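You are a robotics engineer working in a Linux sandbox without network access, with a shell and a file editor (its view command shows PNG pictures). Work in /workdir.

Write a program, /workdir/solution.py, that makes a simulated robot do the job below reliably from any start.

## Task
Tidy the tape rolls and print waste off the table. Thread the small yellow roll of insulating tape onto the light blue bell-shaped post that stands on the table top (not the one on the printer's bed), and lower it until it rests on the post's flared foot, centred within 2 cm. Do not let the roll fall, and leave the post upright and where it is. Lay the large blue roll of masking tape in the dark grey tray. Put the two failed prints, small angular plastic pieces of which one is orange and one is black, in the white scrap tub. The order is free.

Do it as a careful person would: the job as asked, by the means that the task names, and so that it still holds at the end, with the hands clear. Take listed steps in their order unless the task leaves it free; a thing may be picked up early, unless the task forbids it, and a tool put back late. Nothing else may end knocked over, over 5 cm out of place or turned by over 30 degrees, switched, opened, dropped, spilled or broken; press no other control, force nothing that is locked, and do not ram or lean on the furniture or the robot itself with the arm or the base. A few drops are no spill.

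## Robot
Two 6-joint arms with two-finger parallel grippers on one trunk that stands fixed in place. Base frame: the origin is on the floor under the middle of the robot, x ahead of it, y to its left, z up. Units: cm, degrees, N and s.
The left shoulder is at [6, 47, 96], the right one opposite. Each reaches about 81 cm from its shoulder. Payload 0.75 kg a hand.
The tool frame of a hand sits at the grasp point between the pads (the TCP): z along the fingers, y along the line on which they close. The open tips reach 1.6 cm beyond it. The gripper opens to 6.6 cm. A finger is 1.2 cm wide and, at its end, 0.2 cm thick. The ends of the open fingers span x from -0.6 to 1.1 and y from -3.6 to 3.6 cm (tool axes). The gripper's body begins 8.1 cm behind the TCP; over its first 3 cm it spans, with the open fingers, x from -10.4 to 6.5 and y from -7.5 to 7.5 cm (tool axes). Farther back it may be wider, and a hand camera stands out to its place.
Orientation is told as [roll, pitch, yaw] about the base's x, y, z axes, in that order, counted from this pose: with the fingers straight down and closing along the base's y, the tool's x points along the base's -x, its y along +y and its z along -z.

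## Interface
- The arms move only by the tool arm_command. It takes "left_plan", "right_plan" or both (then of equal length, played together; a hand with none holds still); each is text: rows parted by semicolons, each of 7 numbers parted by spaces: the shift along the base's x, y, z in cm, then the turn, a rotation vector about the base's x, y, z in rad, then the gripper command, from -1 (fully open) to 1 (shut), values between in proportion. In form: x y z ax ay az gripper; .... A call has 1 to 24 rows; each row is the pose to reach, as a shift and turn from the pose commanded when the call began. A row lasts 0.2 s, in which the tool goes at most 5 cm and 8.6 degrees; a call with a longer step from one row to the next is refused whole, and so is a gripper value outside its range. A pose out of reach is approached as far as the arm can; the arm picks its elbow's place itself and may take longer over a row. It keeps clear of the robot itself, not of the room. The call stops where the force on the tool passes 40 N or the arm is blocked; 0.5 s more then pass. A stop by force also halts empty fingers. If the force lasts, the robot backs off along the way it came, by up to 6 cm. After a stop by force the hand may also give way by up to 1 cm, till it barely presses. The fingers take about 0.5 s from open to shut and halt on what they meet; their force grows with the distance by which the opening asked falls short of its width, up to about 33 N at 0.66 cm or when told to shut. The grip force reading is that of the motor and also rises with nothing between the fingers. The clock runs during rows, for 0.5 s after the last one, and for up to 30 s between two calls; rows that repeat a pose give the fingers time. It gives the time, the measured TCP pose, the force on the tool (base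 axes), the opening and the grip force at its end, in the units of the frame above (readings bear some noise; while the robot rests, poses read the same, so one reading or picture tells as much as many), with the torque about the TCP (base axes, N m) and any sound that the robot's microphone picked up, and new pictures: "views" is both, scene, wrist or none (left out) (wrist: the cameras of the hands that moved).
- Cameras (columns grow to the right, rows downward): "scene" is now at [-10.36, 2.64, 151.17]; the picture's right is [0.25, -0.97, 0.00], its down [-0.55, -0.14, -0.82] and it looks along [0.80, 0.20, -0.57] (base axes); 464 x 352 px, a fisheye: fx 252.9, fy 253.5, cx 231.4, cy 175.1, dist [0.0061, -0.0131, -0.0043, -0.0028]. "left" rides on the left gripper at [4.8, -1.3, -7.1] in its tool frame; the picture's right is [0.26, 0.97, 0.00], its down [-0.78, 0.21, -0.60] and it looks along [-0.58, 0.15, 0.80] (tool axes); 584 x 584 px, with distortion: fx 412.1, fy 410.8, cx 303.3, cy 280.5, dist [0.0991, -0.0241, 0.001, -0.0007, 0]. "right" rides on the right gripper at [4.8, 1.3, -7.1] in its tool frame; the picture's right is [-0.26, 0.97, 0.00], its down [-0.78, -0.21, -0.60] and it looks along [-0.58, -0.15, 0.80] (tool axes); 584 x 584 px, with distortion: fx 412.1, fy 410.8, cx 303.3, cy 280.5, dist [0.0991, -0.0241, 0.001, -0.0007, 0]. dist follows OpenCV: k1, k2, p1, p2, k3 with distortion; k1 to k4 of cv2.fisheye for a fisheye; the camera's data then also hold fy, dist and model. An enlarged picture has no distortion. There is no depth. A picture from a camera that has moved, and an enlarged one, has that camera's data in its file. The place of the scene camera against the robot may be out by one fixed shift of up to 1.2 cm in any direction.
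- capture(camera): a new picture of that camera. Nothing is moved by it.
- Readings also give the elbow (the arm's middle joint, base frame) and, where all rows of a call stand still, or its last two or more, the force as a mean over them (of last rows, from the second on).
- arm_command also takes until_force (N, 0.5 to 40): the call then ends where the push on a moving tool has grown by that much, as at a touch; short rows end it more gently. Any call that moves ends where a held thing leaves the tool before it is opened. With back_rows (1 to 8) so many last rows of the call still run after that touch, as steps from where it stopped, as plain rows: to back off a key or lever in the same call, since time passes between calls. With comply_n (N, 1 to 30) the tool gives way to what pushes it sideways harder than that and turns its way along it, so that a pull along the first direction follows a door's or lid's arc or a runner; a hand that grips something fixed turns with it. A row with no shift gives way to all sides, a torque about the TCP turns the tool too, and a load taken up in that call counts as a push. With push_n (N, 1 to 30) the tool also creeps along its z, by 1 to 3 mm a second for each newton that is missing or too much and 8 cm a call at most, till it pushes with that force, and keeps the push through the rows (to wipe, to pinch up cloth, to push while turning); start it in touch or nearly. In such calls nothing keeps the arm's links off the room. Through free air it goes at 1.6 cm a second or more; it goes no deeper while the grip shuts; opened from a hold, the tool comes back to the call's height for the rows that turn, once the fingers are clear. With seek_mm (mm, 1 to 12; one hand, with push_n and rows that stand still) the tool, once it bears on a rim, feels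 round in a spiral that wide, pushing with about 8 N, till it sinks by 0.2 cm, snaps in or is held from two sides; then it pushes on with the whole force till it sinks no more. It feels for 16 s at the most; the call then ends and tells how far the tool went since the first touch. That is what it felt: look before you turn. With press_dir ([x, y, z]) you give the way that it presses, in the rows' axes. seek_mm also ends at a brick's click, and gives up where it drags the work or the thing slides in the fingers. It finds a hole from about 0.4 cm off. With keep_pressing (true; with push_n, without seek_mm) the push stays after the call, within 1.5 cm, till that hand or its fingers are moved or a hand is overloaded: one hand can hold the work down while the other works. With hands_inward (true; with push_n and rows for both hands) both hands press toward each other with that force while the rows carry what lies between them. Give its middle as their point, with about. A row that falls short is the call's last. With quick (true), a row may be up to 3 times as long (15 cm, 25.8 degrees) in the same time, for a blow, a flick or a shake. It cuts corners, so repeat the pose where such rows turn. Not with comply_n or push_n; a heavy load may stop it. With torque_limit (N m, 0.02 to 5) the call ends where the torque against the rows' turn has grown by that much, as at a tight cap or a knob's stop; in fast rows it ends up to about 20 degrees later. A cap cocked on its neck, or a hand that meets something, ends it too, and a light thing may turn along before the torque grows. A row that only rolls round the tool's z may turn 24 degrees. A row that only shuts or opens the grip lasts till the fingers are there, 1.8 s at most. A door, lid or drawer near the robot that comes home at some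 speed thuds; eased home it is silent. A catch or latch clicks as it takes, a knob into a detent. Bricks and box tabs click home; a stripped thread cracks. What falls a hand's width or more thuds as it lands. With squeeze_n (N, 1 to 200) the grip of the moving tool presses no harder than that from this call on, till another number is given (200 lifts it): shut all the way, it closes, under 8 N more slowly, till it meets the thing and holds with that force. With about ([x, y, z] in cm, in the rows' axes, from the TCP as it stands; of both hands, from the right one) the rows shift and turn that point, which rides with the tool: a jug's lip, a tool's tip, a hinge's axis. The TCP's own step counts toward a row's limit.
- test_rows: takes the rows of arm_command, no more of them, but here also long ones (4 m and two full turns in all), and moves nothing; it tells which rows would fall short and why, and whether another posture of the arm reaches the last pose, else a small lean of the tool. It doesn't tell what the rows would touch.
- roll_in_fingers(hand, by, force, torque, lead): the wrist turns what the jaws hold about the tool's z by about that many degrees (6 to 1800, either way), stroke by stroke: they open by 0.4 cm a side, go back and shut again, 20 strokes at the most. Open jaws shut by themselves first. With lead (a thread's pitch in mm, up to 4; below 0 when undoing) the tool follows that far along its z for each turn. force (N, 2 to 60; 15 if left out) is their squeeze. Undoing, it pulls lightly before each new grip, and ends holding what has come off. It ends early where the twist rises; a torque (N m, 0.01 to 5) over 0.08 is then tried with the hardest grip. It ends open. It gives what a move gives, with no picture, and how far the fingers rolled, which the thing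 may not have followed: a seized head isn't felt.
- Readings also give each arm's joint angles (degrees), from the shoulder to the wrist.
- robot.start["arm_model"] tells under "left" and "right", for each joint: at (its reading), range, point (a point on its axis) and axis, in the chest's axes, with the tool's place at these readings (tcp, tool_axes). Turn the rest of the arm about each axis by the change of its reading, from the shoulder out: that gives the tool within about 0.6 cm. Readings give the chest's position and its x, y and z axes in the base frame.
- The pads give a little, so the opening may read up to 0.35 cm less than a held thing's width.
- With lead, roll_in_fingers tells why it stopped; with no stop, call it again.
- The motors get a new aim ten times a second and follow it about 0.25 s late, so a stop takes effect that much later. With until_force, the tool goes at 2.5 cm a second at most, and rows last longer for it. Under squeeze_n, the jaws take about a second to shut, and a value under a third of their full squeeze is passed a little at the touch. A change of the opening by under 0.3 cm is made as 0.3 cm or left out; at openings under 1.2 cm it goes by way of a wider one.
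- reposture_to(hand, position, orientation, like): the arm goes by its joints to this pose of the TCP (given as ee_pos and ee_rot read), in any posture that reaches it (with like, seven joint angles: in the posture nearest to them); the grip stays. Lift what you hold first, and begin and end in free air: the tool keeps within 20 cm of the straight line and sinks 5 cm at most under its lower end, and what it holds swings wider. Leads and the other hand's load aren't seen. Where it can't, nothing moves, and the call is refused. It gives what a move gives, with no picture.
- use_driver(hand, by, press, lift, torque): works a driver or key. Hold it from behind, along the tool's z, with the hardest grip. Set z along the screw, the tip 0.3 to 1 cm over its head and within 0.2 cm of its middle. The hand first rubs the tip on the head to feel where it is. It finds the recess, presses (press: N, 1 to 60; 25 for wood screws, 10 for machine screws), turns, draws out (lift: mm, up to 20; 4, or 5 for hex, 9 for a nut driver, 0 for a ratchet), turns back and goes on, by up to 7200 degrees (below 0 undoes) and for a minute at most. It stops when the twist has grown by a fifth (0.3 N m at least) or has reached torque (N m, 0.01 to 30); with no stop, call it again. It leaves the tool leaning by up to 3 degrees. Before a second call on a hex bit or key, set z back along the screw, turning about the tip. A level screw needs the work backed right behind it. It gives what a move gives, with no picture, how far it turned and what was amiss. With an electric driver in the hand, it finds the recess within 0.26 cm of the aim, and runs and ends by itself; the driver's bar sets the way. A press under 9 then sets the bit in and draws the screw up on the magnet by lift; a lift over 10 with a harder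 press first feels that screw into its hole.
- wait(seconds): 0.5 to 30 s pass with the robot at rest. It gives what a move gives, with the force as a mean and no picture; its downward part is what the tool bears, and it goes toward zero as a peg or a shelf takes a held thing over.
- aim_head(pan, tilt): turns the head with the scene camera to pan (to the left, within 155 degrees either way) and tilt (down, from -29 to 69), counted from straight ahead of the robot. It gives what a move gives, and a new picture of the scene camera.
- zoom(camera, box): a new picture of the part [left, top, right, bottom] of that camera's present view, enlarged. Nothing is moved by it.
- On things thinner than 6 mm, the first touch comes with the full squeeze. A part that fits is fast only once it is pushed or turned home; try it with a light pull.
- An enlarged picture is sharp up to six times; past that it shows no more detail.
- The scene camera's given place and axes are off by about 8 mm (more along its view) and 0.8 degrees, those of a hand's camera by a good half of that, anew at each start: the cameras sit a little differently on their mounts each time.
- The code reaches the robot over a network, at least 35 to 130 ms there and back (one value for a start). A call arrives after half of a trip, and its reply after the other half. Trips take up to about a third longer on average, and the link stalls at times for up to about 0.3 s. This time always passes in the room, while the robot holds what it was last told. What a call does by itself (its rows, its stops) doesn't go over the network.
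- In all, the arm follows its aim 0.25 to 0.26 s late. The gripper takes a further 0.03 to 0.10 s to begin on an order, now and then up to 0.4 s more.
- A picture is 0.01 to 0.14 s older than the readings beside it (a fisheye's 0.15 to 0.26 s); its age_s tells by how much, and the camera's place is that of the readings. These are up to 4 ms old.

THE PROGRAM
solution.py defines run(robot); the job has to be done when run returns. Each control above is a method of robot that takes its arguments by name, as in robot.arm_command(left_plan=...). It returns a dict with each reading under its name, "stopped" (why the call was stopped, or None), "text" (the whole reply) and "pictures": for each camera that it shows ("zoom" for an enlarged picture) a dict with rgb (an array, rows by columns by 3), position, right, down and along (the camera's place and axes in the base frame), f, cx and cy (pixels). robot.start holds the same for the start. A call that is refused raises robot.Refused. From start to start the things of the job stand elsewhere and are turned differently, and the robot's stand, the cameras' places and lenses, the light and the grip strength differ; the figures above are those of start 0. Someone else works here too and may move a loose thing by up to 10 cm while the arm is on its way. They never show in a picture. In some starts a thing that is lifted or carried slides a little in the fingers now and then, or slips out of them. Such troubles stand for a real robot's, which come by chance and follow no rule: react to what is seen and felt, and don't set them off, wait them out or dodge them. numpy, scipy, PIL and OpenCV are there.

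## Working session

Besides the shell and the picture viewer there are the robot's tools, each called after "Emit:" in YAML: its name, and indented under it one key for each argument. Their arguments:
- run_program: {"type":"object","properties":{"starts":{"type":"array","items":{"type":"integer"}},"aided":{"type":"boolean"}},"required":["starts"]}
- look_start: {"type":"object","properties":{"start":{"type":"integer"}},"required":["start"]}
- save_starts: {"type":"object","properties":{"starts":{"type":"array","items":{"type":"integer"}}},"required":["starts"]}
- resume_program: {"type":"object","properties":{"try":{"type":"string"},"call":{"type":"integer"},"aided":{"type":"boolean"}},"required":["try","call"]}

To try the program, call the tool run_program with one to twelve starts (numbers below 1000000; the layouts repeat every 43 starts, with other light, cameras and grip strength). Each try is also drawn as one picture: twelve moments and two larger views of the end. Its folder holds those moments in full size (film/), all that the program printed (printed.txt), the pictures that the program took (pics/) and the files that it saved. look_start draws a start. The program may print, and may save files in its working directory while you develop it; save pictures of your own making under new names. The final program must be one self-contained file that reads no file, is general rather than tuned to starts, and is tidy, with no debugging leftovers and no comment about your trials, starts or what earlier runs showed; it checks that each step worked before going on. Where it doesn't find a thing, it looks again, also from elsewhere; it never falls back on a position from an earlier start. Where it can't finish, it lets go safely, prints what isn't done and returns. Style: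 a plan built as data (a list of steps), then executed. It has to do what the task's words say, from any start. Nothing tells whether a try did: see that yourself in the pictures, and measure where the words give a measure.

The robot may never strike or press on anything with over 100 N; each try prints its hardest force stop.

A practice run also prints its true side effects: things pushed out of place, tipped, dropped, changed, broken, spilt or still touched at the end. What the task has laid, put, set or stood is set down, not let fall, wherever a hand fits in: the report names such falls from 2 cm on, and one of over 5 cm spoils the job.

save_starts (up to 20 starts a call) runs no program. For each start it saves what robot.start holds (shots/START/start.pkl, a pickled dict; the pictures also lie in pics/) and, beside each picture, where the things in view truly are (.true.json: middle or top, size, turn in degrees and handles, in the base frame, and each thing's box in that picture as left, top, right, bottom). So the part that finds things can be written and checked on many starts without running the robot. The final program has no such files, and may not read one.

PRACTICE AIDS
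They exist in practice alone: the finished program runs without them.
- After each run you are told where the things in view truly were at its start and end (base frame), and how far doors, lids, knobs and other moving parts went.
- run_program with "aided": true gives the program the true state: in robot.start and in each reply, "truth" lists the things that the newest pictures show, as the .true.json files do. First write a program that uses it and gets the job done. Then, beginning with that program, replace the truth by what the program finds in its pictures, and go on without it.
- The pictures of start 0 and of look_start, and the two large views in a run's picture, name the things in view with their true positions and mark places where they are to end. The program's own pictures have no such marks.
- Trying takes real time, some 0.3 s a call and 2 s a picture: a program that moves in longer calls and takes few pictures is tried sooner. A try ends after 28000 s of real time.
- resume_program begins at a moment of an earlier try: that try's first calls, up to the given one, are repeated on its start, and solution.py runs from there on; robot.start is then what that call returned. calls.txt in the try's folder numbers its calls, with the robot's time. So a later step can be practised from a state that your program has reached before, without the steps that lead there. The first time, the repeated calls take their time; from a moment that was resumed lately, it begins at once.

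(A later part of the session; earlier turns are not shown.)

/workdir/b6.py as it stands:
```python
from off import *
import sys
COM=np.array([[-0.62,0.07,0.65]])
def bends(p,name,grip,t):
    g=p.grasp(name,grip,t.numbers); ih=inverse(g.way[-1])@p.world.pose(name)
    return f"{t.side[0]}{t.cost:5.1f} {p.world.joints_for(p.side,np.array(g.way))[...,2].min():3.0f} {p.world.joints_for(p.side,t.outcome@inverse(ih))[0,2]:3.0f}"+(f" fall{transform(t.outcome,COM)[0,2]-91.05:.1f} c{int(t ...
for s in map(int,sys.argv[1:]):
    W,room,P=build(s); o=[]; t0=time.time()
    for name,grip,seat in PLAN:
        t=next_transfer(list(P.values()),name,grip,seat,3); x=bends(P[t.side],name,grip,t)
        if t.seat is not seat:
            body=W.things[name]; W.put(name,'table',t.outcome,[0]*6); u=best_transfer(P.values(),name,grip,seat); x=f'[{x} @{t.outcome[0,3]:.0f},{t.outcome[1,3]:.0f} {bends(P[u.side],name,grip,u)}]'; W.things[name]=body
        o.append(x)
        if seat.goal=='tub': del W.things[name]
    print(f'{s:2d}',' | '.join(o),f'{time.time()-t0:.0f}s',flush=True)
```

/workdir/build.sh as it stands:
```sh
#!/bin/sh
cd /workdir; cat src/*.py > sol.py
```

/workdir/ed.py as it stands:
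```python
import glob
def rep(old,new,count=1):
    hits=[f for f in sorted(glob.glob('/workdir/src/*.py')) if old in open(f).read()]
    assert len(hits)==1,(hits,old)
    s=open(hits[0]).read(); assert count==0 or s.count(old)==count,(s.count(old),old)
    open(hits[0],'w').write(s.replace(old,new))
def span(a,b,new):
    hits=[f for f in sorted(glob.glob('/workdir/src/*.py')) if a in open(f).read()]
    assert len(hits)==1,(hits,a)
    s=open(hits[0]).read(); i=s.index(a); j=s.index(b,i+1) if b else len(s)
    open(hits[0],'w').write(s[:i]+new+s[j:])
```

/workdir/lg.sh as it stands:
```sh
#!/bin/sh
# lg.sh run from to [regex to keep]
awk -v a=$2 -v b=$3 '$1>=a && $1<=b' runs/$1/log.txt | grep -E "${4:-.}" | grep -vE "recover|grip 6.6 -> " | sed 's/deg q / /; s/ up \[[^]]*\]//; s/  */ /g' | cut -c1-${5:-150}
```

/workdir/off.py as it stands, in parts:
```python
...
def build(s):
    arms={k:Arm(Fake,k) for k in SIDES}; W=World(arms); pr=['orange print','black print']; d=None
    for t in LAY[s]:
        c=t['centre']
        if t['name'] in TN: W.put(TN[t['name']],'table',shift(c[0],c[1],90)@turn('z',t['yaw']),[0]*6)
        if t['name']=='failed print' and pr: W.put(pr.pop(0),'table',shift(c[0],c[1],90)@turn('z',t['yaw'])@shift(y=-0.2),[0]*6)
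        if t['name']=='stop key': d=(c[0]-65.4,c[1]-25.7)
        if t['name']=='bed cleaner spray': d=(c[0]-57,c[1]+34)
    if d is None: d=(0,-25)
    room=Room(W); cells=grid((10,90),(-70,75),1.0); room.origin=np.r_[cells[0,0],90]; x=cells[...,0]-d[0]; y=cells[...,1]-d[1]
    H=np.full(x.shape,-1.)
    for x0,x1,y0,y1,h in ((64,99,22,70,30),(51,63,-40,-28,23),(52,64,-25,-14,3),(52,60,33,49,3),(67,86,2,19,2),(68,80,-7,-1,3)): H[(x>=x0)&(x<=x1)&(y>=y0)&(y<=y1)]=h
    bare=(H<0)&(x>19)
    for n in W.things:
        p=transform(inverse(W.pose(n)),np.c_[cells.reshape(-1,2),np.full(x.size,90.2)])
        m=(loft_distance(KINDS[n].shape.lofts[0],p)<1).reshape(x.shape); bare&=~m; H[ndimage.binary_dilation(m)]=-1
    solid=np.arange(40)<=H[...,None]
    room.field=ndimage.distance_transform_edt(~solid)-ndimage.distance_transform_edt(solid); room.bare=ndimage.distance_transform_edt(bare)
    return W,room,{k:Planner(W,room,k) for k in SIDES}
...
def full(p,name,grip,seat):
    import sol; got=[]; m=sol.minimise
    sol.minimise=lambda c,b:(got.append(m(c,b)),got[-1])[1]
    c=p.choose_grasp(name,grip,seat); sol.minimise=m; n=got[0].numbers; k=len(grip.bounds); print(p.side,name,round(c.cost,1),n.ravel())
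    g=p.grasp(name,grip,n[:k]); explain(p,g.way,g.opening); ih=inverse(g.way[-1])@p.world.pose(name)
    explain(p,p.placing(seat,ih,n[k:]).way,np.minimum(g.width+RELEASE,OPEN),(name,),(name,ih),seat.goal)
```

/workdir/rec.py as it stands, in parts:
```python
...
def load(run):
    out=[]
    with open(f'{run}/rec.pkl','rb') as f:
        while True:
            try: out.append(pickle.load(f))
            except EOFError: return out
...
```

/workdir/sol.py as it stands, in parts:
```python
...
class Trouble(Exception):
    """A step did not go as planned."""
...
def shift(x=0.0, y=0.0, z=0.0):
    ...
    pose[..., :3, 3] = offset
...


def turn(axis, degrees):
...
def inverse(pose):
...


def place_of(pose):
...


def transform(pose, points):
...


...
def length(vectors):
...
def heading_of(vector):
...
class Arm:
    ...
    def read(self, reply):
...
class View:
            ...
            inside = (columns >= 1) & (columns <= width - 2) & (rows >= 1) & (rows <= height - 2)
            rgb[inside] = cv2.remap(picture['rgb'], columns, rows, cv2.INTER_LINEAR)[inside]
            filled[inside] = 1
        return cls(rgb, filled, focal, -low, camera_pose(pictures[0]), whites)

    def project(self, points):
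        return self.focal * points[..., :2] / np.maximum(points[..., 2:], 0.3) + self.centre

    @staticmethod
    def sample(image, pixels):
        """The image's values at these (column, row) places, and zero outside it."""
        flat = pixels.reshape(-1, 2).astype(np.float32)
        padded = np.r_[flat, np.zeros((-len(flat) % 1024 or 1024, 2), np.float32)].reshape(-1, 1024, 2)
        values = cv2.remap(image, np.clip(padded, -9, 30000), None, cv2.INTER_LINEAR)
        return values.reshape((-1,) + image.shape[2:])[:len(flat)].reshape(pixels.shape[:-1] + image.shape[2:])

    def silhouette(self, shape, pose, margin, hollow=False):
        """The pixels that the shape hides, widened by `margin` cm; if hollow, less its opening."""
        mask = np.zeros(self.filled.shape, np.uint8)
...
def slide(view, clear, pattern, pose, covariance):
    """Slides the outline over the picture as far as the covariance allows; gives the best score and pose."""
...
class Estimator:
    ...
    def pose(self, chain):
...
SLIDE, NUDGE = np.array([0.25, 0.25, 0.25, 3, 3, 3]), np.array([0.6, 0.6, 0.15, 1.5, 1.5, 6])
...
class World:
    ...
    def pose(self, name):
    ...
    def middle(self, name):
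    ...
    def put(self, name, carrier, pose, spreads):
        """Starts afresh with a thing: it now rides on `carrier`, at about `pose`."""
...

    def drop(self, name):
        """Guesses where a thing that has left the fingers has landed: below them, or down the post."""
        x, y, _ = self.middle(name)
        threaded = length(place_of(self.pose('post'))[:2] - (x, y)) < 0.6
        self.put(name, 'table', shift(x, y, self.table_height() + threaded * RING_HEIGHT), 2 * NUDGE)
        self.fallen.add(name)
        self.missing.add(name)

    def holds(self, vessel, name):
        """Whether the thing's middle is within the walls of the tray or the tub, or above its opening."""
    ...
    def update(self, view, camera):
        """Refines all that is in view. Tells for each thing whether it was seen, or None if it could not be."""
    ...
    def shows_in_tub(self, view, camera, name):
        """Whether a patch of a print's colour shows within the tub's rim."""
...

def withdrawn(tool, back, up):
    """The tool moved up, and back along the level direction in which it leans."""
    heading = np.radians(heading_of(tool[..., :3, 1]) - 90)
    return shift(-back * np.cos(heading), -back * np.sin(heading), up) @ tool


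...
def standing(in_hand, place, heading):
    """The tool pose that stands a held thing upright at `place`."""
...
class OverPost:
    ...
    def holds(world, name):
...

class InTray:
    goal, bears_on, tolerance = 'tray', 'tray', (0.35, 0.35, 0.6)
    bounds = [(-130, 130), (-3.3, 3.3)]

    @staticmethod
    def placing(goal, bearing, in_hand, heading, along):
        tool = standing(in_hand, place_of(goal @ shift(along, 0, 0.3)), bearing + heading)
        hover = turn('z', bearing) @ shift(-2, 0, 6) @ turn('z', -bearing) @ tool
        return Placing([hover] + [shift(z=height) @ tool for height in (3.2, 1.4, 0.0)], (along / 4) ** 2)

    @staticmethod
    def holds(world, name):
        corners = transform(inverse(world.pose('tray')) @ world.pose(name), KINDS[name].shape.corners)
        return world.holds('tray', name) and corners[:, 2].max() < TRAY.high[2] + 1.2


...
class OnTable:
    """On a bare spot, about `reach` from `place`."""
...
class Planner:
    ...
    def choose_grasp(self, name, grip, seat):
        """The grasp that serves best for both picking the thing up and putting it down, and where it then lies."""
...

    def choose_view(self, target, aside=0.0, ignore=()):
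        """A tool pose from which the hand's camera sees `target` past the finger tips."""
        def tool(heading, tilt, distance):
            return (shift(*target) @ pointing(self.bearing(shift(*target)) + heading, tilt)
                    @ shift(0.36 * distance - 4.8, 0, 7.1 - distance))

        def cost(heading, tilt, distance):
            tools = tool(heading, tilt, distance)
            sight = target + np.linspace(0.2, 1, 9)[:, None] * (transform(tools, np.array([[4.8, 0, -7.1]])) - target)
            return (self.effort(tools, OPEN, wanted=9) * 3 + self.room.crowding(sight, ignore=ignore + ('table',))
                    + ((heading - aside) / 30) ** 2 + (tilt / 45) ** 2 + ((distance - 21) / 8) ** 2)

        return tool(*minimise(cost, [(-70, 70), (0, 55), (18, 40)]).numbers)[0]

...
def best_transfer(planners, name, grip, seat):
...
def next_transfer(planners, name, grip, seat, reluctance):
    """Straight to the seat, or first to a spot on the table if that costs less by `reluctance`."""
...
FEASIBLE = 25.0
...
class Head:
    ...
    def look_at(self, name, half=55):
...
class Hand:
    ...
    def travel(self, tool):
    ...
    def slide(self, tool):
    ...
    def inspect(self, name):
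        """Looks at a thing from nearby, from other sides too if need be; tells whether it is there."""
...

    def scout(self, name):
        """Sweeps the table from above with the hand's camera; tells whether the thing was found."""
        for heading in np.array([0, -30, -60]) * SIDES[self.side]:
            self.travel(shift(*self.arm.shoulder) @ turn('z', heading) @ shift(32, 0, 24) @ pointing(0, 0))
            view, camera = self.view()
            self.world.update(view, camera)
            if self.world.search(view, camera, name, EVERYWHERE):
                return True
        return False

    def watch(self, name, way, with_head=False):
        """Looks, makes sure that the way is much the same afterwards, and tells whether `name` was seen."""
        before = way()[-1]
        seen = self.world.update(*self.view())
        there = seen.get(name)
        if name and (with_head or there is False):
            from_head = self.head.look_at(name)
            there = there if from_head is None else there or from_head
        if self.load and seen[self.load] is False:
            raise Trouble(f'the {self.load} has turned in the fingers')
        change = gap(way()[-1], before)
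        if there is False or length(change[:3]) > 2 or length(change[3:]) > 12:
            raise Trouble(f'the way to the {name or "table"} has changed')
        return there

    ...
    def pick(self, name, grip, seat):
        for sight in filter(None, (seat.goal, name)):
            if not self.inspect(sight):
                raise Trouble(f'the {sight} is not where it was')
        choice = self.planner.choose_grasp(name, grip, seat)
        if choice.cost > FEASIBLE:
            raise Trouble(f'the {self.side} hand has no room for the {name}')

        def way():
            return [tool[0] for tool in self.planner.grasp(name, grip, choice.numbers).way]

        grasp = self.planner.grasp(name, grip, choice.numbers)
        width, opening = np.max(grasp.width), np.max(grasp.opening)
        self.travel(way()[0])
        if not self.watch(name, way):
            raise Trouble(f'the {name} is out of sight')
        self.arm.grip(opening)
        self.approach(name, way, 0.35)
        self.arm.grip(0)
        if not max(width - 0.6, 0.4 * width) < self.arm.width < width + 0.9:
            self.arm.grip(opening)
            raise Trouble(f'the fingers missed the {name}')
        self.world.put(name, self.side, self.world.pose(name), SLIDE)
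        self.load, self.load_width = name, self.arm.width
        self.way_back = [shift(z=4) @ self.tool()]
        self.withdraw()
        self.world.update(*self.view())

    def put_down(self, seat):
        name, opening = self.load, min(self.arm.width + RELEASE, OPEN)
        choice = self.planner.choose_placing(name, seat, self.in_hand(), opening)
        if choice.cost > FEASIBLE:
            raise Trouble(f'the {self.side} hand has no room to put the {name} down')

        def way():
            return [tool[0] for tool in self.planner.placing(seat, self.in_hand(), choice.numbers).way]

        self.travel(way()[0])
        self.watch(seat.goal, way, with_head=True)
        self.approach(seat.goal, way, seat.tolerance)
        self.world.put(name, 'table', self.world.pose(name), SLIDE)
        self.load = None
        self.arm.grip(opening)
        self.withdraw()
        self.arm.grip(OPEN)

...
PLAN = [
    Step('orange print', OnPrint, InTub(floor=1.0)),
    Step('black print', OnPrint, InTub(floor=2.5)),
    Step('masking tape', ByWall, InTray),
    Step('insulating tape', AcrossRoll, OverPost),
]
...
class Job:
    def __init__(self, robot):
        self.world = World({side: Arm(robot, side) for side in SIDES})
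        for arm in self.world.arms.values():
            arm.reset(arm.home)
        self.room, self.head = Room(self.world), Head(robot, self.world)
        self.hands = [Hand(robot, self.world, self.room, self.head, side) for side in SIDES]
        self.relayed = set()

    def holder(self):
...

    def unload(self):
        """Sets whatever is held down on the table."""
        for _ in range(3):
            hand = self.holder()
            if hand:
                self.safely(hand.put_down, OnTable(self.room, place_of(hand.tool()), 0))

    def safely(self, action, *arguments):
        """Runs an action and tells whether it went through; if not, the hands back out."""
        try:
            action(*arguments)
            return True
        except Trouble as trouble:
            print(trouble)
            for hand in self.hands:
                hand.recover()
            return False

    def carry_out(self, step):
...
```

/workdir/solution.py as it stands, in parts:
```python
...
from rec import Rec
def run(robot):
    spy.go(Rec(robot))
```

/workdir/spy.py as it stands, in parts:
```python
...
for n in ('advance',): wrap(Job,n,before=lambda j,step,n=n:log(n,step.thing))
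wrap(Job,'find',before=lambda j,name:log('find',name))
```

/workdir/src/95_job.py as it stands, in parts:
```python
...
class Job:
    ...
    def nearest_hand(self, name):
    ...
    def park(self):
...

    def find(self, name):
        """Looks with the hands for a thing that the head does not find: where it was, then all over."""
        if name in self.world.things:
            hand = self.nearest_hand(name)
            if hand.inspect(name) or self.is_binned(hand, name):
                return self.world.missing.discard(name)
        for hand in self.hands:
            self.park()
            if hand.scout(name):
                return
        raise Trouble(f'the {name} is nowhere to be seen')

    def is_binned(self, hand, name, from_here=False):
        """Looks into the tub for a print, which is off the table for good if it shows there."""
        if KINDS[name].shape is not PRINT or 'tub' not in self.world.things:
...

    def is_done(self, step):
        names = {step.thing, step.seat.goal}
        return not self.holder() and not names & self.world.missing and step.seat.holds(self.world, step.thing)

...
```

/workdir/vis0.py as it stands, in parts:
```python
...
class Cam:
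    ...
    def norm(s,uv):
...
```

```bash
cd /workdir && cat > b7.py <<'E'
from off import *
import sys
for s in map(int,sys.argv[1:]):
    W,room,P=build(s); print(s,{n[:6]:W.middle(n)[:2].round() for n in W.things},heading_of(W.pose('tray')[:3,0]))
    del W.things['orange print'],W.things['black print']
    name,grip,seat=PLAN[2]; body=W.things[name]
    full(P['left'],name,grip,seat)
    for p in P.values():
        reach=min(length(W.middle('tray')-p.arm.shoulder),60); first=best_transfer(P.values(),name,grip,OnTable(room,p.arm.shoulder,reach))
        W.put(name,'table',first.outcome,SLIDE); print(' via',first.side,round(first.cost,1),place_of(first.outcome),p.side,round(p.choose_grasp(name,grip,seat).cost,1))
        if p.side=='right': full(p,name,grip,seat)
        W.things[name]=body
E
python b7.py 34 18
```

```text
34 {'insula': array([40.,  4.]), 'post': array([52.,  1.]), 'maskin': array([42., 18.]), 'tray': array([63.,  2.]), 'orange': array([44., -9.]), 'tub': array([ 59., -15.]), 'black ': array([ 41., -21.])} -91.0
left masking tape 7.3 [-2.3 42.1  0.  17.2 -1.8]
    [44.3 21.7 96.3] [-30.  12. 107. -22.  20.  29.] fing:mask=2.09
    [44.3 21.7 92.3] [-30.  17. 110. -34.  13.  42.] fing:tabl=0.59 fing:mask=0.05
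    [62.5  9.9 98.6] [-36.  54.  38.  14.  48. -21.] 
    [64.1  8.7 95.8] [-36.  61.  30.  14.  49. -21.] palm:post=2.35 fing:tray=1.78 load:tray=0.70
    [64.1  8.7 94. ] [-36.  61.  33.  14.  46. -22.] palm:post=2.35 palm:tray=1.99 fing:tabl=2.29 fing:tray=0.78 load:tabl=1.70 load:tray=0.51
    [64.1  8.7 92.6] [-36.  61.  35.  15.  44. -23.] palm:post=2.35 palm:tray=1.01 fing:tabl=0.89 fing:tray=0.04 load:tabl=0.30 load:tray=-0.00
 via left 1.3 [32.  -5.2 90. ] left 7.5
 via left 3.1 [31. 11. 90.] right 43.6
right masking tape 43.6 [ 5.1 47.7  0.3 23.8  3.3]
    [26.5 12.1 96.3] [71. 40. 70.  2. 23. -3.] fing:mask=2.12
    [26.5 12.1 92.3] [71. 43. 73.  3. 17. -4.] palm:tabl=1.89 fing:tabl=0.62 fing:mask=-0.16
    [56.8 -0.5 98.6] [ 37.  57.  35.  28.  48. -40.] fing:post=0.37
    [58.3  0.8 95.8] [ 37.  64.  26.  27.  49. -39.] palm:post=-0.11 fing:post=0.55 fing:tray=1.32 load:tray=0.70
    [58.3  0.8 94. ] [ 37.  64.  29.  29.  46. -41.] palm:post=-0.11 palm:tray=2.13 palm:tub=1.28 fing:tabl=2.32 fing:post=0.55 fing:tray=-0.05 fing:tub=2.45 load:tabl=1.70 load:tray=0.51
    [58.3  0.8 92.6] [ 37.  65.  31.  30.  44. -42.] palm:tabl=2.19 palm:post=-0.11 palm:tray=1.57 palm:tub=0.74 fing:tabl=0.92 fing:post=0.55 fing:tray=-0.79 limb:tub=2.43 load:tabl=0.30 load:tray=-0.00
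18 {'insula': array([47., 11.]), 'post': array([ 39., -11.]), 'maskin': array([45., 27.]), 'tray': array([64.,  0.]), 'orange': array([ 38., -23.]), 'tub': array([ 60., -17.]), 'black ': array([ 46., -28.])} -88.0
left masking tape 16.9 [-60.2  48.    0.2  17.4  -1.1]
    [49.6 27.9 96.3] [ -6.  31.  84. -53.  67. 104.] fing:mask=2.12
    [49.6 27.9 92.3] [ -6.  35.  87. -55.  64. 109.] palm:tabl=1.85 palm:clut=1.50 fing:tabl=0.62 fing:mask=-0.16
    [63.3  7.3 98.6] [-38.  56.  36.  18.  43. -25.] 
    [64.8  6.  95.8] [-38.  63.  28.  18.  44. -25.] fing:tray=1.97 load:tray=0.70
    [64.8  6.  94. ] [-38.  64.  30.  19.  41. -26.] palm:tray=0.93 fing:tabl=2.32 fing:tray=0.98 load:tabl=1.70 load:tray=0.50
    [64.8  6.  92.6] [-38.  64.  32.  20.  39. -27.] palm:tabl=2.15 palm:tray=0.06 fing:tabl=0.92 fing:tray=0.02 load:tabl=0.30 load:tray=-0.00
 via left 0.3 [38.1  2.  90. ] left 17.8
 via left 0.0 [33.5  6.  90. ] right 26.8
right masking tape 26.8 [ 6.9 44.4  0.3  4.1  3.3]
    [29.1  7.3 96.3] [66. 34. 77.  5. 25. -7.] fing:mask=2.10
    [29.1  7.3 92.3] [66. 37. 80.  7. 18. -9.] palm:tabl=2.45 fing:tabl=0.60 fing:mask=-0.07
    [58.7 -1.  98.6] [41. 58. 30.  3. 47. -4.] 
    [60.2  0.3 95.8] [40. 67. 20.  3. 49. -4.] fing:tray=1.76 load:tray=0.70
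    [60.2  0.3 94. ] [40. 66. 24.  3. 46. -4.] palm:tub=2.13 fing:tabl=2.30 fing:tray=0.55 load:tabl=1.70 load:tray=0.50
    [60.2  0.3 92.6] [40. 66. 26.  3. 43. -5.] palm:tub=1.44 fing:tabl=0.90 fing:tray=-0.26 limb:post=2.22 load:tabl=0.30 load:tray=-0.00
```

```bash
cd /workdir && python - <<'E'
from ed import *
span("class InTray:","    @staticmethod\n    def holds(world, name):\n        corners",'''class InTray:
    """Near the end of its reach, the arm may bring the roll in with the far edge a little raised."""
    goal, bears_on, tolerance = 'tray', 'tray', (0.35, 0.35, 0.6)
    bounds = [(-130, 130), (-3.3, 3.3), (0, 9)]

    @staticmethod
    def placing(goal, bearing, in_hand, heading, along, pitch):
        place = place_of(goal @ shift(along, 0, 0.3))
        hinge = shift(*place.T) @ turn('z', bearing) @ shift(LARGE_ROLL.low[0], 0, LARGE_ROLL.middle[2])
        tool = inverse(hinge) @ standing(in_hand, place, bearing + heading)
        way = [shift(z=height) @ hinge @ turn('y', -pitch - 0.8 * height) @ tool for height in (6.0, 3.2, 1.4, 0.0)]
        return Placing(way, (along / 4) ** 2 + (pitch / 6) ** 2)

''')
rep('''    def drop(self, name):
''','''    def release(self, name):
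        """A thing that was set down settles upright, as low as its lowest corner."""
        pose = self.pose(name)
        foot = shift(*place_of(pose)[:2], transform(pose, KINDS[name].shape.corners)[:, 2].min())
        self.put(name, 'table', foot @ turn('z', heading_of(pose[:3, 0])), SLIDE)

    def bin(self, name):
        """A print in the tub is off the table for good."""
        del self.things[name]
        self.missing.discard(name)
        self.binned.add(name)

    def drop(self, name):
''')
rep("""        self.world.put(name, 'table', self.world.pose(name), SLIDE)
        self.load = None
""","""        self.world.release(name)
        self.load = None
""")
span("    def watch(self, name, way, with_head=False):","    def withdraw",'''    def watch(self, name, way, planned, with_head=False):
        """Looks, makes sure that the way still ends near the `planned` pose, and tells whether `name` was seen."""
        seen = self.world.update(*self.view())
        there = seen.get(name)
        if name and (with_head or there is False):
            from_head = self.head.look_at(name)
            there = there if from_head is None else there or from_head
        if self.load and seen[self.load] is False:
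            raise Trouble(f'the {self.load} has turned in the fingers')
        change = gap(way()[-1], planned)
        if there is False or length(change[:3]) > 2 or length(change[3:]) > 12:
            raise Trouble(f'the way to the {name or "table"} has changed')
        return there

    def approach(self, name, way, tolerance):
        """Goes along a way that is worked out anew after each picture; a stage that ends amiss is done again."""
        planned = way()[-1]
        for stage in range(1, len(way())):
            self.way_back, trim = way()[:stage], np.zeros(3)
            for leniency in (1.0, 1.1, 1.25, 1.5):
                self.slide(shift(*trim) @ way()[stage])
                trim += np.clip(0.5 * (place_of(way()[stage]) - place_of(self.tool())), -0.2, 0.2)
                self.watch(name, way, planned)
                if length((place_of(way()[stage]) - place_of(self.tool())) / tolerance) < leniency:
                    break
                self.slide(way()[stage - 1])
            else:
                raise Trouble(f'the {self.side} hand does not get to the {name or "table"}')

''')
rep("if not self.watch(name, way):","if not self.watch(name, way, way()[-1]):")
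rep("self.watch(seat.goal, way, with_head=True)","self.watch(seat.goal, way, way()[-1], with_head=True)")
span("    def find(self, name):","    def is_done",'''    def find(self, name):
        """Looks with the hands for a thing that the head does not find: in the tub, where it was, then all over."""
        if name in self.world.things:
            hand = self.nearest_hand(name)
            if hand.sees_in_tub(name) or hand.inspect(name):
                return
        for hand in self.hands:
            self.park()
            if hand.scout(name):
                return
        if not self.world.holds('tub', name):
            raise Trouble(f'the {name} is nowhere to be seen')

''')
rep('''    def scout(self, name):
''','''    def sees_in_tub(self, name):
        """Looks into the tub for a print: from where the hand is, then from above."""
        if KINDS[name].shape is not PRINT or 'tub' in self.world.missing:
            return False
        for aside in (None, 0, 40):
            if aside is not None:
                self.travel(self.planner.choose_view(self.world.middle('tub'), aside, ('tub',), ahead=0.15))
            view, camera = self.view()
            if self.world.update(view, camera)['tub'] and self.world.shows_in_tub(view, camera, name):
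                self.world.bin(name)
                return True
        return False

    def scout(self, name):
''')
rep("def choose_view(self, target, aside=0.0, ignore=()):","def choose_view(self, target, aside, ignore, ahead=0.36):")
rep('''"""A tool pose from which the hand's camera sees `target` past the finger tips."""''','''"""A tool pose from which the hand's camera sees `target`, at the slope `ahead` off the fingers' line."""''')
rep("shift(0.36 * distance - 4.8","shift(ahead * distance - 4.8")
E
sed -n '/def advance/,$p' src/95_job.py | head -5; grep -n "is_binned" src/*.py
```

```text
    def advance(self, step):
        """Takes a step as far as it goes in one run, from the state that the last survey showed."""
        hand = self.holder()
        if hand is None:
            for name in self.world.missing & {step.thing, step.seat.goal, 'post'}:
src/95_job.py:81:        if not (self.is_binned(hand, step.thing, from_here=True) or hand.inspect(step.thing)):
```

```bash
cd /workdir && python - <<'E'
from ed import *
rep("if self.world.update(view, camera)['tub'] and self.world.shows_in_tub(view, camera, name):","if self.world.update(view, camera)['tub'] is not False and self.world.shows_in_tub(view, camera, name):")
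span("    def find(self, name):","    def unload",'''    def find(self, name, hand=None):
        """Looks for a thing with the hands: in the tub, where it should be, then all over the table."""
        if name in self.world.things:
            hand = hand or self.nearest_hand(name)
            if hand.sees_in_tub(name) or hand.inspect(name):
                return
        for hand in self.hands:
            self.park()
            if hand.scout(name):
                return
        if not self.world.holds('tub', name):
            raise Trouble(f'the {name} is nowhere to be seen')

    def is_done(self, step):
        names = {step.thing, step.seat.goal}
        return not self.holder() and not names & self.world.missing and step.seat.holds(self.world, step.thing)

    def choose_hand(self, step):
        """The hand that takes the thing up next, and where it puts it down."""
        reluctance = FEASIBLE if step.thing in self.relayed else 3
        transfer = next_transfer([hand.planner for hand in self.hands], *step, reluctance)
        if transfer.cost > FEASIBLE:
            self.world.missing.add(step.thing)
            raise Trouble(f'neither hand has room for the {step.thing}')
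        if transfer.seat is not step.seat:
            self.relayed.add(step.thing)
        return next(hand for hand in self.hands if hand.side == transfer.side), transfer.seat

    def advance(self, step):
        """Takes a step as far as it goes in one run, from the state that the last survey showed."""
        world, hand, seat = self.world, self.holder(), step.seat
        if hand is None:
            for name in world.missing & {step.thing, seat.goal, 'post'}:
                self.find(name)
                self.park()
            if seat.goal == 'tub' and world.holds('tub', step.thing):
                world.bin(step.thing)
            if self.is_done(step):
                return
            hand, seat = self.choose_hand(step)
            hand.pick(step.thing, step.grip, seat)
        hand.put_down(seat)
        if seat.goal == 'tub':
            world.drop(step.thing)
            self.find(step.thing, hand)
            if world.holds('tub', step.thing):
                world.bin(step.thing)
        elif seat.goal and not hand.inspect(step.thing):
            world.drop(step.thing)

''')
rep("""            print(trouble)
""","""            self.last_trouble = trouble
""")
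rep("        self.relayed = set()\n","        self.relayed, self.last_trouble = set(), None\n")
span("def run(robot):",None,'''def run(robot):
    job, troubles = Job(robot), {}
    job.safely(job.survey)
    for step in PLAN * 2:
        job.carry_out(step)
        troubles[step] = job.last_trouble
    job.safely(job.park)
    for step in PLAN:
        if not job.is_done(step):
            print(f'not done: the {step.thing} to the {step.seat.goal} (last trouble: {troubles[step]})')
''')
E
./build.sh; sed -i "s/wrap(Job,'find',before=lambda j,name:/wrap(Job,'find',before=lambda j,name,*a:/" spy.py
export OMP_NUM_THREADS=1 OPENBLAS_NUM_THREADS=1; (python b6.py 34 18 14 35 37 > /tmp/a.txt & python b6.py 3 8 38 40 36 33 > /tmp/b.txt; wait); cat /tmp/a.txt /tmp/b.txt; cat solution.py
```

```text
34 r  1.8  47  39 fall1.9 c0 | r  2.7  91  39 fall2.3 c0 | l  3.8 106  37 | r  2.2  78  59 11s
18 r  1.9  98  39 fall1.7 c0 | r  2.7  92  40 fall2.3 c0 | l  6.5 110  35 | r  1.9  39 105 15s
14 r  1.1  98  39 fall1.4 c0 | r  2.9  68  40 fall2.1 c0 | l  3.1 119  38 | l  2.8  87  58 11s
35 r  0.6  98  41 fall1.0 c0 | r  2.5  91  39 fall2.1 c0 | [l  0.4  88  90 @28,14 r  1.9  41  39] | r  1.0  45  81 17s
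37 r  1.0  63  39 fall1.1 c0 | r  2.3  98  39 fall2.2 c0 | [l  0.6 105  46 @42,-4 r  1.6  70  39] | r  1.0  48 107 16s
 3 r  0.3  95  47 fall0.8 c0 | r  2.0  88  44 fall2.1 c0 | [l  0.0  75  72 @30,8 r  0.7  46  40] | r  1.0  56  85 17s
 8 r  3.1  85  39 fall2.5 c0 | r  3.7  87  39 fall2.6 c0 | [l  0.0  78  72 @30,8 r  1.9  64  39] | r  1.2  48  63 16s
38 r  0.9 100  40 fall1.3 c0 | r  2.4  89  41 fall2.3 c0 | [l  0.0  53  77 @28,8 r  2.0  64  39] | r  1.3  73  62 16s
40 r  0.5  75  40 fall1.0 c0 | r  2.0  93  42 fall2.1 c0 | [l  0.0  63  76 @29,8 r  0.6  40  40] | r  1.0  53 117 16s
36 r  1.0 108  40 fall1.1 c0 | r  2.5 111  52 fall2.2 c0 | [l  0.0  78  75 @29,8 r  1.7  59  39] | r  1.0  54 100 16s
33 r  1.0  73  48 fall1.0 c0 | r  2.1  95  42 fall2.1 c0 | [l  0.0  62  78 @28,9 r  0.6  40  40] | r  1.0  72  90 16s
import sys; sys.path.insert(0,'/workdir')
import spy
from rec import Rec
def run(robot):
    spy.go(Rec(robot))
```

Emit:
run_program:
  starts: [261,273,274,292]
  aided: true

```text
start 261: the program ran to its end; ended at 303 s after 170 calls; force stops 0; side effects: none; picture: runs/017_start261/film.png
truly, at the start (base frame, cm): insulating tape middle [41.6, 1.7, 90.9], turned 142.0 degrees; light blue printed post middle [47.0, -19.9, 96.9], turned -90.0 degrees; masking tape middle [41.2, 21.3, 91.2], turned 79.0 degrees; finished parts tray middle [58.5, -14.5, 91.4], turned -88.0 degrees; failed print middle [39.1, -30.7, 91.3], turned -91.0 degrees; scrap tub middle [58.0, -32.0, 93.5], turned -90.0 degrees; failed print middle [44.6, -41.2, 91.3], turned -124.0 degrees; hex key middle [55.0, 39.0, 90.2], turned -78.0 degrees; filament curl middle [59.6, -31.1, 91.1], turned -40.0 degrees; sponge middle [56.0, -44.0, 91.6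]; printed test cube middle [58.5, 56.0, 91.0], turned 21.0 degrees; printed gear middle [55.0, 65.0, 90.8], turned -90.0 degrees; bed cleaner spray middle [57.0, -59.0, 101.2], turned 60.0 degrees; printed gear middle [59.8, 69.5, 90.8], turned -53.0 degrees
truly, at the end (base frame, cm): insulating tape middle [47.0, -19.9, 95.8], turned 121.0 degrees; light blue printed post middle [47.0, -19.9, 96.9], turned -90.0 degrees; masking tape middle [58.5, -14.4, 91.6], turned 3.0 degrees; finished parts tray middle [58.5, -14.5, 91.4], turned -88.0 degrees; failed print middle [59.7, -31.6, 93.0], turned -69.0 degrees; scrap tub middle [58.1, -32.0, 93.5], turned -90.0 degrees; failed print middle [56.9, -33.3, 92.9], turned -38.0 degrees; bed cleaner spray trigger middle [55.5, -61.7, 108.0], turned to -0.0 degrees (shut 0.0, open 20.0); bed cleaner spray middle [57.0, -59.0, 101.2], turned 60.0 degrees; sponge middle [56.0, -44.0, 91.6]; hex key middle [55.0, 39.0, 90.2], turned -78.0 degrees; printed test cube middle [58.5, 56.0, 91.0], turned 21.0 degrees; printed gear middle [55.0, 65.0, 90.8], turned -90.0 degrees
truly, parts that move: bed cleaner spray trigger turns from 0 (shut) to 20 (open) degrees: -0 at the start, -0 to -0 on the way, -0 at the end; bench scale tare button slides from 0 (shut) to 2 (open) mm: -0 at the start, -0 to -0 on the way, -0 at the end; filament dryer door turns from 0 (shut) to 110 (open) degrees: 0 at the start, 0 to 0 on the way, 0 at the end; home key slides from 0 (shut) to 3 (open) mm: -0 at the start, -0 to -0 on the way, -0 at the end; printer power switch turns from -14 (shut) to 14 (open) degrees: 14 at the start, 14 to 14 on the way, 14 at the end; dryer dial turns from 0 (shut) to 240 (open) degrees: 0 at the start, 0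 to 0 on the way, 0 at the end; head cable chain slides from 0 (shut) to 55 (open) mm: 0 at the start, 0 to 0 on the way, 0 at the end; printer gantry slides from 0 (shut) to 168 (open) mm: 0 at the start, 0 to 0 on the way, 0 at the end

start 273: the program ran to its end; ended at 276 s after 147 calls; force stops 0; side effects: none; picture: runs/017_start273/film.png
truly, at the start (base frame, cm): insulating tape middle [40.2, 26.8, 90.9], turned -101.0 degrees; light blue printed post middle [45.1, 9.0, 96.9], turned -90.0 degrees; masking tape middle [31.2, 47.3, 91.2], turned 86.0 degrees; finished parts tray middle [54.5, 27.1, 91.4], turned 71.0 degrees; failed print middle [47.5, -0.3, 91.3], turned -118.0 degrees; scrap tub middle [62.3, 4.2, 93.5], turned -89.0 degrees; failed print middle [42.1, -7.5, 91.3], turned -161.0 degrees; bed cleaner spray trigger middle [55.5, -26.7, 108.0], turned to -0.0 degrees (shut 0.0, open 20.0); stop key middle [65.4, 35.7, 106.1], slid to -0.0 (shut 0.0, open 0.3); print key middle [65.4, 39.3, 106.1], slid to -0.0 (shut 0.0, open 0.3); feed key middle [65.4, 35.7, 103.0], slid to -0.0 (shut 0.0, open 0.3); heat key middle [65.4, 39.3, 103.0], slid to -0.0 (shut 0.0, open 0.3); home key middle [65.4, 35.7, 99.9], slid to -0.0 (shut 0.0, open 0.3); bed cleaner spray middle [57.0, -24.0, 101.2], turned 60.0 degrees; bed key middle [65.4, 39.3, 99.9], slid to -0.0 (shut 0.0, open 0.3); printer power switch middle [65.2, 39.3, 96.7], turned to 14.0 degrees (shut -14.0, open 14.0)
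truly, at the end (base frame, cm): insulating tape middle [45.2, 8.9, 95.8], turned -115.0 degrees; light blue printed post middle [45.2, 8.9, 96.9], turned -90.0 degrees; masking tape middle [54.4, 27.2, 91.6], turned 55.0 degrees; finished parts tray middle [54.5, 27.1, 91.4], turned 71.0 degrees; scrap tub middle [62.3, 4.2, 93.5], turned -89.0 degrees; failed print middle [61.6, 2.5, 92.8], turned -117.0 degrees; bed cleaner spray trigger middle [55.5, -26.7, 108.0], turned to -0.0 degrees (shut 0.0, open 20.0); pliers middle [57.3, 51.0, 90.8], turned 82.0 degrees
truly, parts that move: bed cleaner spray trigger turns from 0 (shut) to 20 (open) degrees: -0 at the start, -0 to -0 on the way, -0 at the end; stop key slides from 0 (shut) to 3 (open) mm: -0 at the start, -0 to -0 on the way, -0 at the end; print key slides from 0 (shut) to 3 (open) mm: -0 at the start, -0 to -0 on the way, -0 at the end; feed key slides from 0 (shut) to 3 (open) mm: -0 at the start, -0 to -0 on the way, -0 at the end; heat key slides from 0 (shut) to 3 (open) mm: -0 at the start, -0 to -0 on the way, -0 at the end; home key slides from 0 (shut) to 3 (open) mm: -0 at the start, -0 to -0 on the way, -0 at the end; bed key slides from 0 (shut) to 3 (open) mm: -0 at the start, -0 to -0 on the way, -0 at the end; printer power switch turns from -14 (shut) to 14 (open) degrees: 14 at the start, 14 to 14 on the way, 14 at the end

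start 274: the program ran to its end; ended at 315 s after 161 calls; force stops 0; side effects: none; picture: runs/017_start274/film.png
truly, at the start (base frame, cm): insulating tape middle [44.4, 27.1, 90.9], turned -82.0 degrees; light blue printed post middle [36.6, -4.3, 96.9], turned -90.0 degrees; masking tape middle [44.1, 42.5, 91.2], turned 138.0 degrees; finished parts tray middle [54.3, 8.1, 91.4], turned 176.0 degrees; scrap tub middle [58.0, -7.0, 93.5], turned -90.0 degrees; failed print middle [37.4, -12.9, 91.3], turned -89.0 degrees; bed cleaner spray trigger middle [55.5, -36.7, 108.0], turned to -0.0 degrees (shut 0.0, open 20.0); bed cleaner spray middle [57.0, -34.0, 101.2], turned 60.0 degrees; stop key middle [65.4, 25.7, 106.1], slid to -0.0 (shut 0.0, open 0.3); print key middle [65.4, 29.3, 106.1], slid to -0.0 (shut 0.0, open 0.3); feed key middle [65.4, 25.7, 103.0], slid to -0.0 (shut 0.0, open 0.3); heat key middle [65.4, 29.3, 103.0], slid to -0.0 (shut 0.0, open 0.3); home key middle [65.4, 25.7, 99.9], slid to -0.0 (shut 0.0, open 0.3); bed key middle [65.4, 29.3, 99.9], slid to -0.0 (shut 0.0, open 0.3); printer power switch middle [65.2, 29.3, 96.7], turned to 14.0 degrees (shut -14.0, open 14.0); pliers middle [57.3, 41.0, 90.8], turned 82.0 degrees
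truly, at the end (base frame, cm): insulating tape middle [36.7, -4.4, 95.8], turned -113.0 degrees; light blue printed post middle [36.7, -4.4, 96.9], turned -90.0 degrees; masking tape middle [54.0, 8.1, 91.6], turned 88.0 degrees; finished parts tray middle [54.3, 8.1, 91.4], turned 176.0 degrees; scrap tub middle [58.0, -7.0, 93.5], turned -90.0 degrees; bed cleaner spray trigger middle [55.5, -36.7, 108.0], turned to -0.0 degrees (shut 0.0, open 20.0); bed cleaner spray middle [57.0, -34.0, 101.2], turned 60.0 degrees; hex key middle [55.0, 64.0, 90.2], turned -78.0 degrees; pliers middle [57.3, 41.0, 90.8], turned 82.0 degrees
truly, parts that move: bed cleaner spray trigger turns from 0 (shut) to 20 (open) degrees: -0 at the start, -0 to -0 on the way, -0 at the end; stop key slides from 0 (shut) to 3 (open) mm: -0 at the start, -0 to -0 on the way, -0 at the end; print key slides from 0 (shut) to 3 (open) mm: -0 at the start, -0 to -0 on the way, -0 at the end; feed key slides from 0 (shut) to 3 (open) mm: -0 at the start, -0 to -0 on the way, -0 at the end; heat key slides from 0 (shut) to 3 (open) mm: -0 at the start, -0 to -0 on the way, -0 at the end; home key slides from 0 (shut) to 3 (open) mm: -0 at the start, -0 to -0 on the way, -0 at the end; bed key slides from 0 (shut) to 3 (open) mm: -0 at the start, -0 to -0 on the way, -0 at the end; printer power switch turns from -14 (shut) to 14 (open) degrees: 14 at the start, 14 to 14 on the way, 14 at the end

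start 292: the program ran to its end; ended at 332 s after 166 calls; force stops 0; side effects: none; picture: runs/017_start292/film.png
truly, at the start (base frame, cm): insulating tape middle [39.7, 4.5, 90.9], turned -1.0 degrees; light blue printed post middle [51.5, 1.2, 96.9], turned -90.0 degrees; masking tape middle [41.5, 18.1, 91.2], turned -52.0 degrees; finished parts tray middle [62.7, 2.5, 91.4], turned -91.0 degrees; failed print middle [43.7, -9.3, 91.3], turned 179.0 degrees; scrap tub middle [58.9, -15.2, 93.5], turned 65.0 degrees; failed print middle [41.3, -20.6, 91.3], turned 82.0 degrees; stop key middle [70.4, 15.7, 106.1], slid to -0.0 (shut 0.0, open 0.3); sponge middle [61.0, -29.0, 91.6]; print key middle [70.4, 19.3, 106.1], slid to -0.0 (shut 0.0, open 0.3)
truly, at the end (base frame, cm): insulating tape middle [51.5, 1.2, 95.8], turned -1.0 degrees; light blue printed post middle [51.5, 1.2, 96.9], turned -90.0 degrees; masking tape middle [62.6, 3.9, 91.6], turned -45.0 degrees; finished parts tray middle [62.7, 2.5, 91.4], turned -91.0 degrees; failed print middle [59.8, -14.7, 93.0], turned 157.0 degrees; scrap tub middle [58.9, -15.2, 93.5], turned 65.0 degrees; failed print middle [57.6, -16.1, 93.3], turned 125.0 degrees; bed cleaner spray trigger middle [60.5, -46.7, 108.0], turned to -0.0 degrees (shut 0.0, open 20.0); bed cleaner spray middle [62.0, -44.0, 101.2], turned 60.0 degrees; hex key middle [60.0, 54.0, 90.2], turned -78.0 degrees
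truly, parts that move: stop key slides from 0 (shut) to 3 (open) mm: -0 at the start, -0 to -0 on the way, -0 at the end; print key slides from 0 (shut) to 3 (open) mm: -0 at the start, -0 to -0 on the way, -0 at the end; bed cleaner spray trigger turns from 0 (shut) to 20 (open) degrees: -0 at the start, -0 to -0 on the way, -0 at the end; bench scale tare button slides from 0 (shut) to 2 (open) mm: -0 at the start, -0 to -0 on the way, -0 at the end; filament dryer door turns from 0 (shut) to 110 (open) degrees: 0 at the start, 0 to 0 on the way, 0 at the end; feed key slides from 0 (shut) to 3 (open) mm: -0 at the start, -0 to -0 on the way, -0 at the end; home key slides from 0 (shut) to 3 (open) mm: -0 at the start, -0 to -0 on the way, -0 at the end; printer power switch turns from -14 (shut) to 14 (open) degrees: 14 at the start, 14 to 14 on the way, 14 at the end
```

```bash
cd /workdir && cat > chk.py <<'E'
"""summary of runs from their logs and the last truths seen"""
import sys,glob,re,rec,numpy as np
for d in sorted(sum((glob.glob(f'runs/{a}*') for a in sys.argv[1:]),[])):
    log=open(f'{d}/log.txt').read().splitlines(); last={}; P=[]
    tr=[l.split(None,2)[0]+':'+l.split(None,2)[2][:46] for l in log if 'TROUBLE' in l]
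    L=rec.load(d); fmax=0
    for i,(n,k,r) in enumerate(L):
        if not isinstance(r,dict): continue
        for s in ('left','right'): fmax=max(fmax,np.linalg.norm(r.get(s+'_wrist_force',[0])))
        ps=[t['centre'] for t in r.get('truth') or [] if t['name']=='failed print']
        if len(ps)==2: P=(i,ps)
    print(d[5:],log[-1].strip(),f'F{fmax:.0f}','tub:',''.join(l.split()[-1][0] for l in log if 'in tub' in l),'scouts',sum('scout' in l for l in log),'NO',sum(l.count(' NO') for l in log),P,tr)
E
python chk.py 017; ./lg.sh 017_start273 0 75 "advance|find|grasp|placing|in tub|search|inspect|grip" 130
```

```text
017_start261 170 end real 385s cpu 58s F28 tub: FFFT scouts 0 NO 9 (170, [[59.7, -31.6, 93.0], [56.9, -33.3, 92.9]]) ['78:the masking tape is out of sight']
017_start273 147 end real 362s cpu 56s F30 tub: TT scouts 0 NO 8 (147, [[62.2, 3.9, 91.7], [61.6, 2.5, 92.8]]) ['11:the way to the orange print has changed']
017_start274 161 end real 394s cpu 72s F32 tub: TT scouts 1 NO 11 (161, [[59.0, -6.8, 93.0], [57.4, -5.5, 93.8]]) ['24:the orange print has left the fingers']
017_start292 166 end real 433s cpu 89s F36 tub: FFFFFF scouts 2 NO 10 (166, [[59.8, -14.7, 93.0], [57.6, -16.1, 93.3]]) []
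 6 search post True 1.00 [41.1 8.6 90.5] yaw 0
 6 search masking tape True 1.00 [28.8 47.5 90.5] yaw 0
 6 search insulating tape True 0.88 [38.5 26.9 90.5] yaw -0
 6 search orange print True 0.99 [45.5 -0.4 90.5] yaw -117
 6 search tub True 1.00 [60.5 4.1 90.5] yaw 0
 6 search tray True 1.00 [52.5 27.0 90.5] yaw 71
 6 search black print True 0.99 [40.0 -7.5 90.5] yaw -160
 6 advance orange print
 6 grasp left orange print 31.0 [0.5 38.7 0.3]
 6 grasp right orange print 14.7 [1.3 21.6 -1.5]
 6 grasp left orange print 26.4 [0.4 38.7 -0.7]
 6 grasp right orange print 2.8 [1.1 15.1 1.3]
 6 grasp left orange print 5.9 [0.4 18.8 1.0]
 6 grasp left orange print 26.0 [1.0 38.7 -1.1]
 6 grasp right orange print 2.3 [1.4 15.0 1.3]
 6 grasp right orange print 13.3 [1.9 9.9 -1.5]
 6 inspect right orange print
 8 grasp right orange print 3.5 [1.2 19.7 1.0]
 10 search orange print False 0.00 
 11 search orange print True 0.95 [37.4 -1.3 90.3] yaw -113
 16 advance orange print
 16 grasp left orange print 6.1 [0.7 19.2 0.2]
 16 grasp right orange print 13.9 [0.2 43.4 -0.6]
 16 inspect left tub
 18 inspect left orange print
 20 grasp left orange print 6.2 [0.9 18.0 -0.0]
 23 grip 2.8 -> 2.79
 26 grip 0.0 -> 1.65
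 28 placing left orange print 6.0 [0.9 -0.3 4.7 4.8 45.7 4.8 0.4]
 38 grip 2.6 -> 2.64
 42 find orange print
 43 in tub orange print True
 47 advance black print
 47 grasp left black print 6.0 [0.8 31.8 -0.4]
 47 grasp right black print 12.6 [2.1 28.8 -0.8]
 47 grasp left black print 1.2 [1.0 31.7 1.4]
 47 grasp right black print 0.9 [2.7 10.2 -1.0]
 47 grasp left black print 6.2 [0.6 17.4 0.1]
 47 grasp left black print 0.6 [0.6 31.7 0.2]
 47 grasp right black print 0.4 [2.5 11.9 -0.8]
 47 grasp right black print 12.1 [2.8 37.0 -0.2]
 47 inspect left tub
 49 inspect left black print
 51 grasp left black print 6.0 [0.1 31.6 -0.1]
 54 grip 2.8 -> 2.79
 57 grip 0.0 -> 1.44
 59 placing left black print 5.9 [0.6 -0.3 4.7 3.7 45.1 4.7 0.2]
 69 grip 2.4 -> 2.41
 73 find black print
 74 in tub black print True
```

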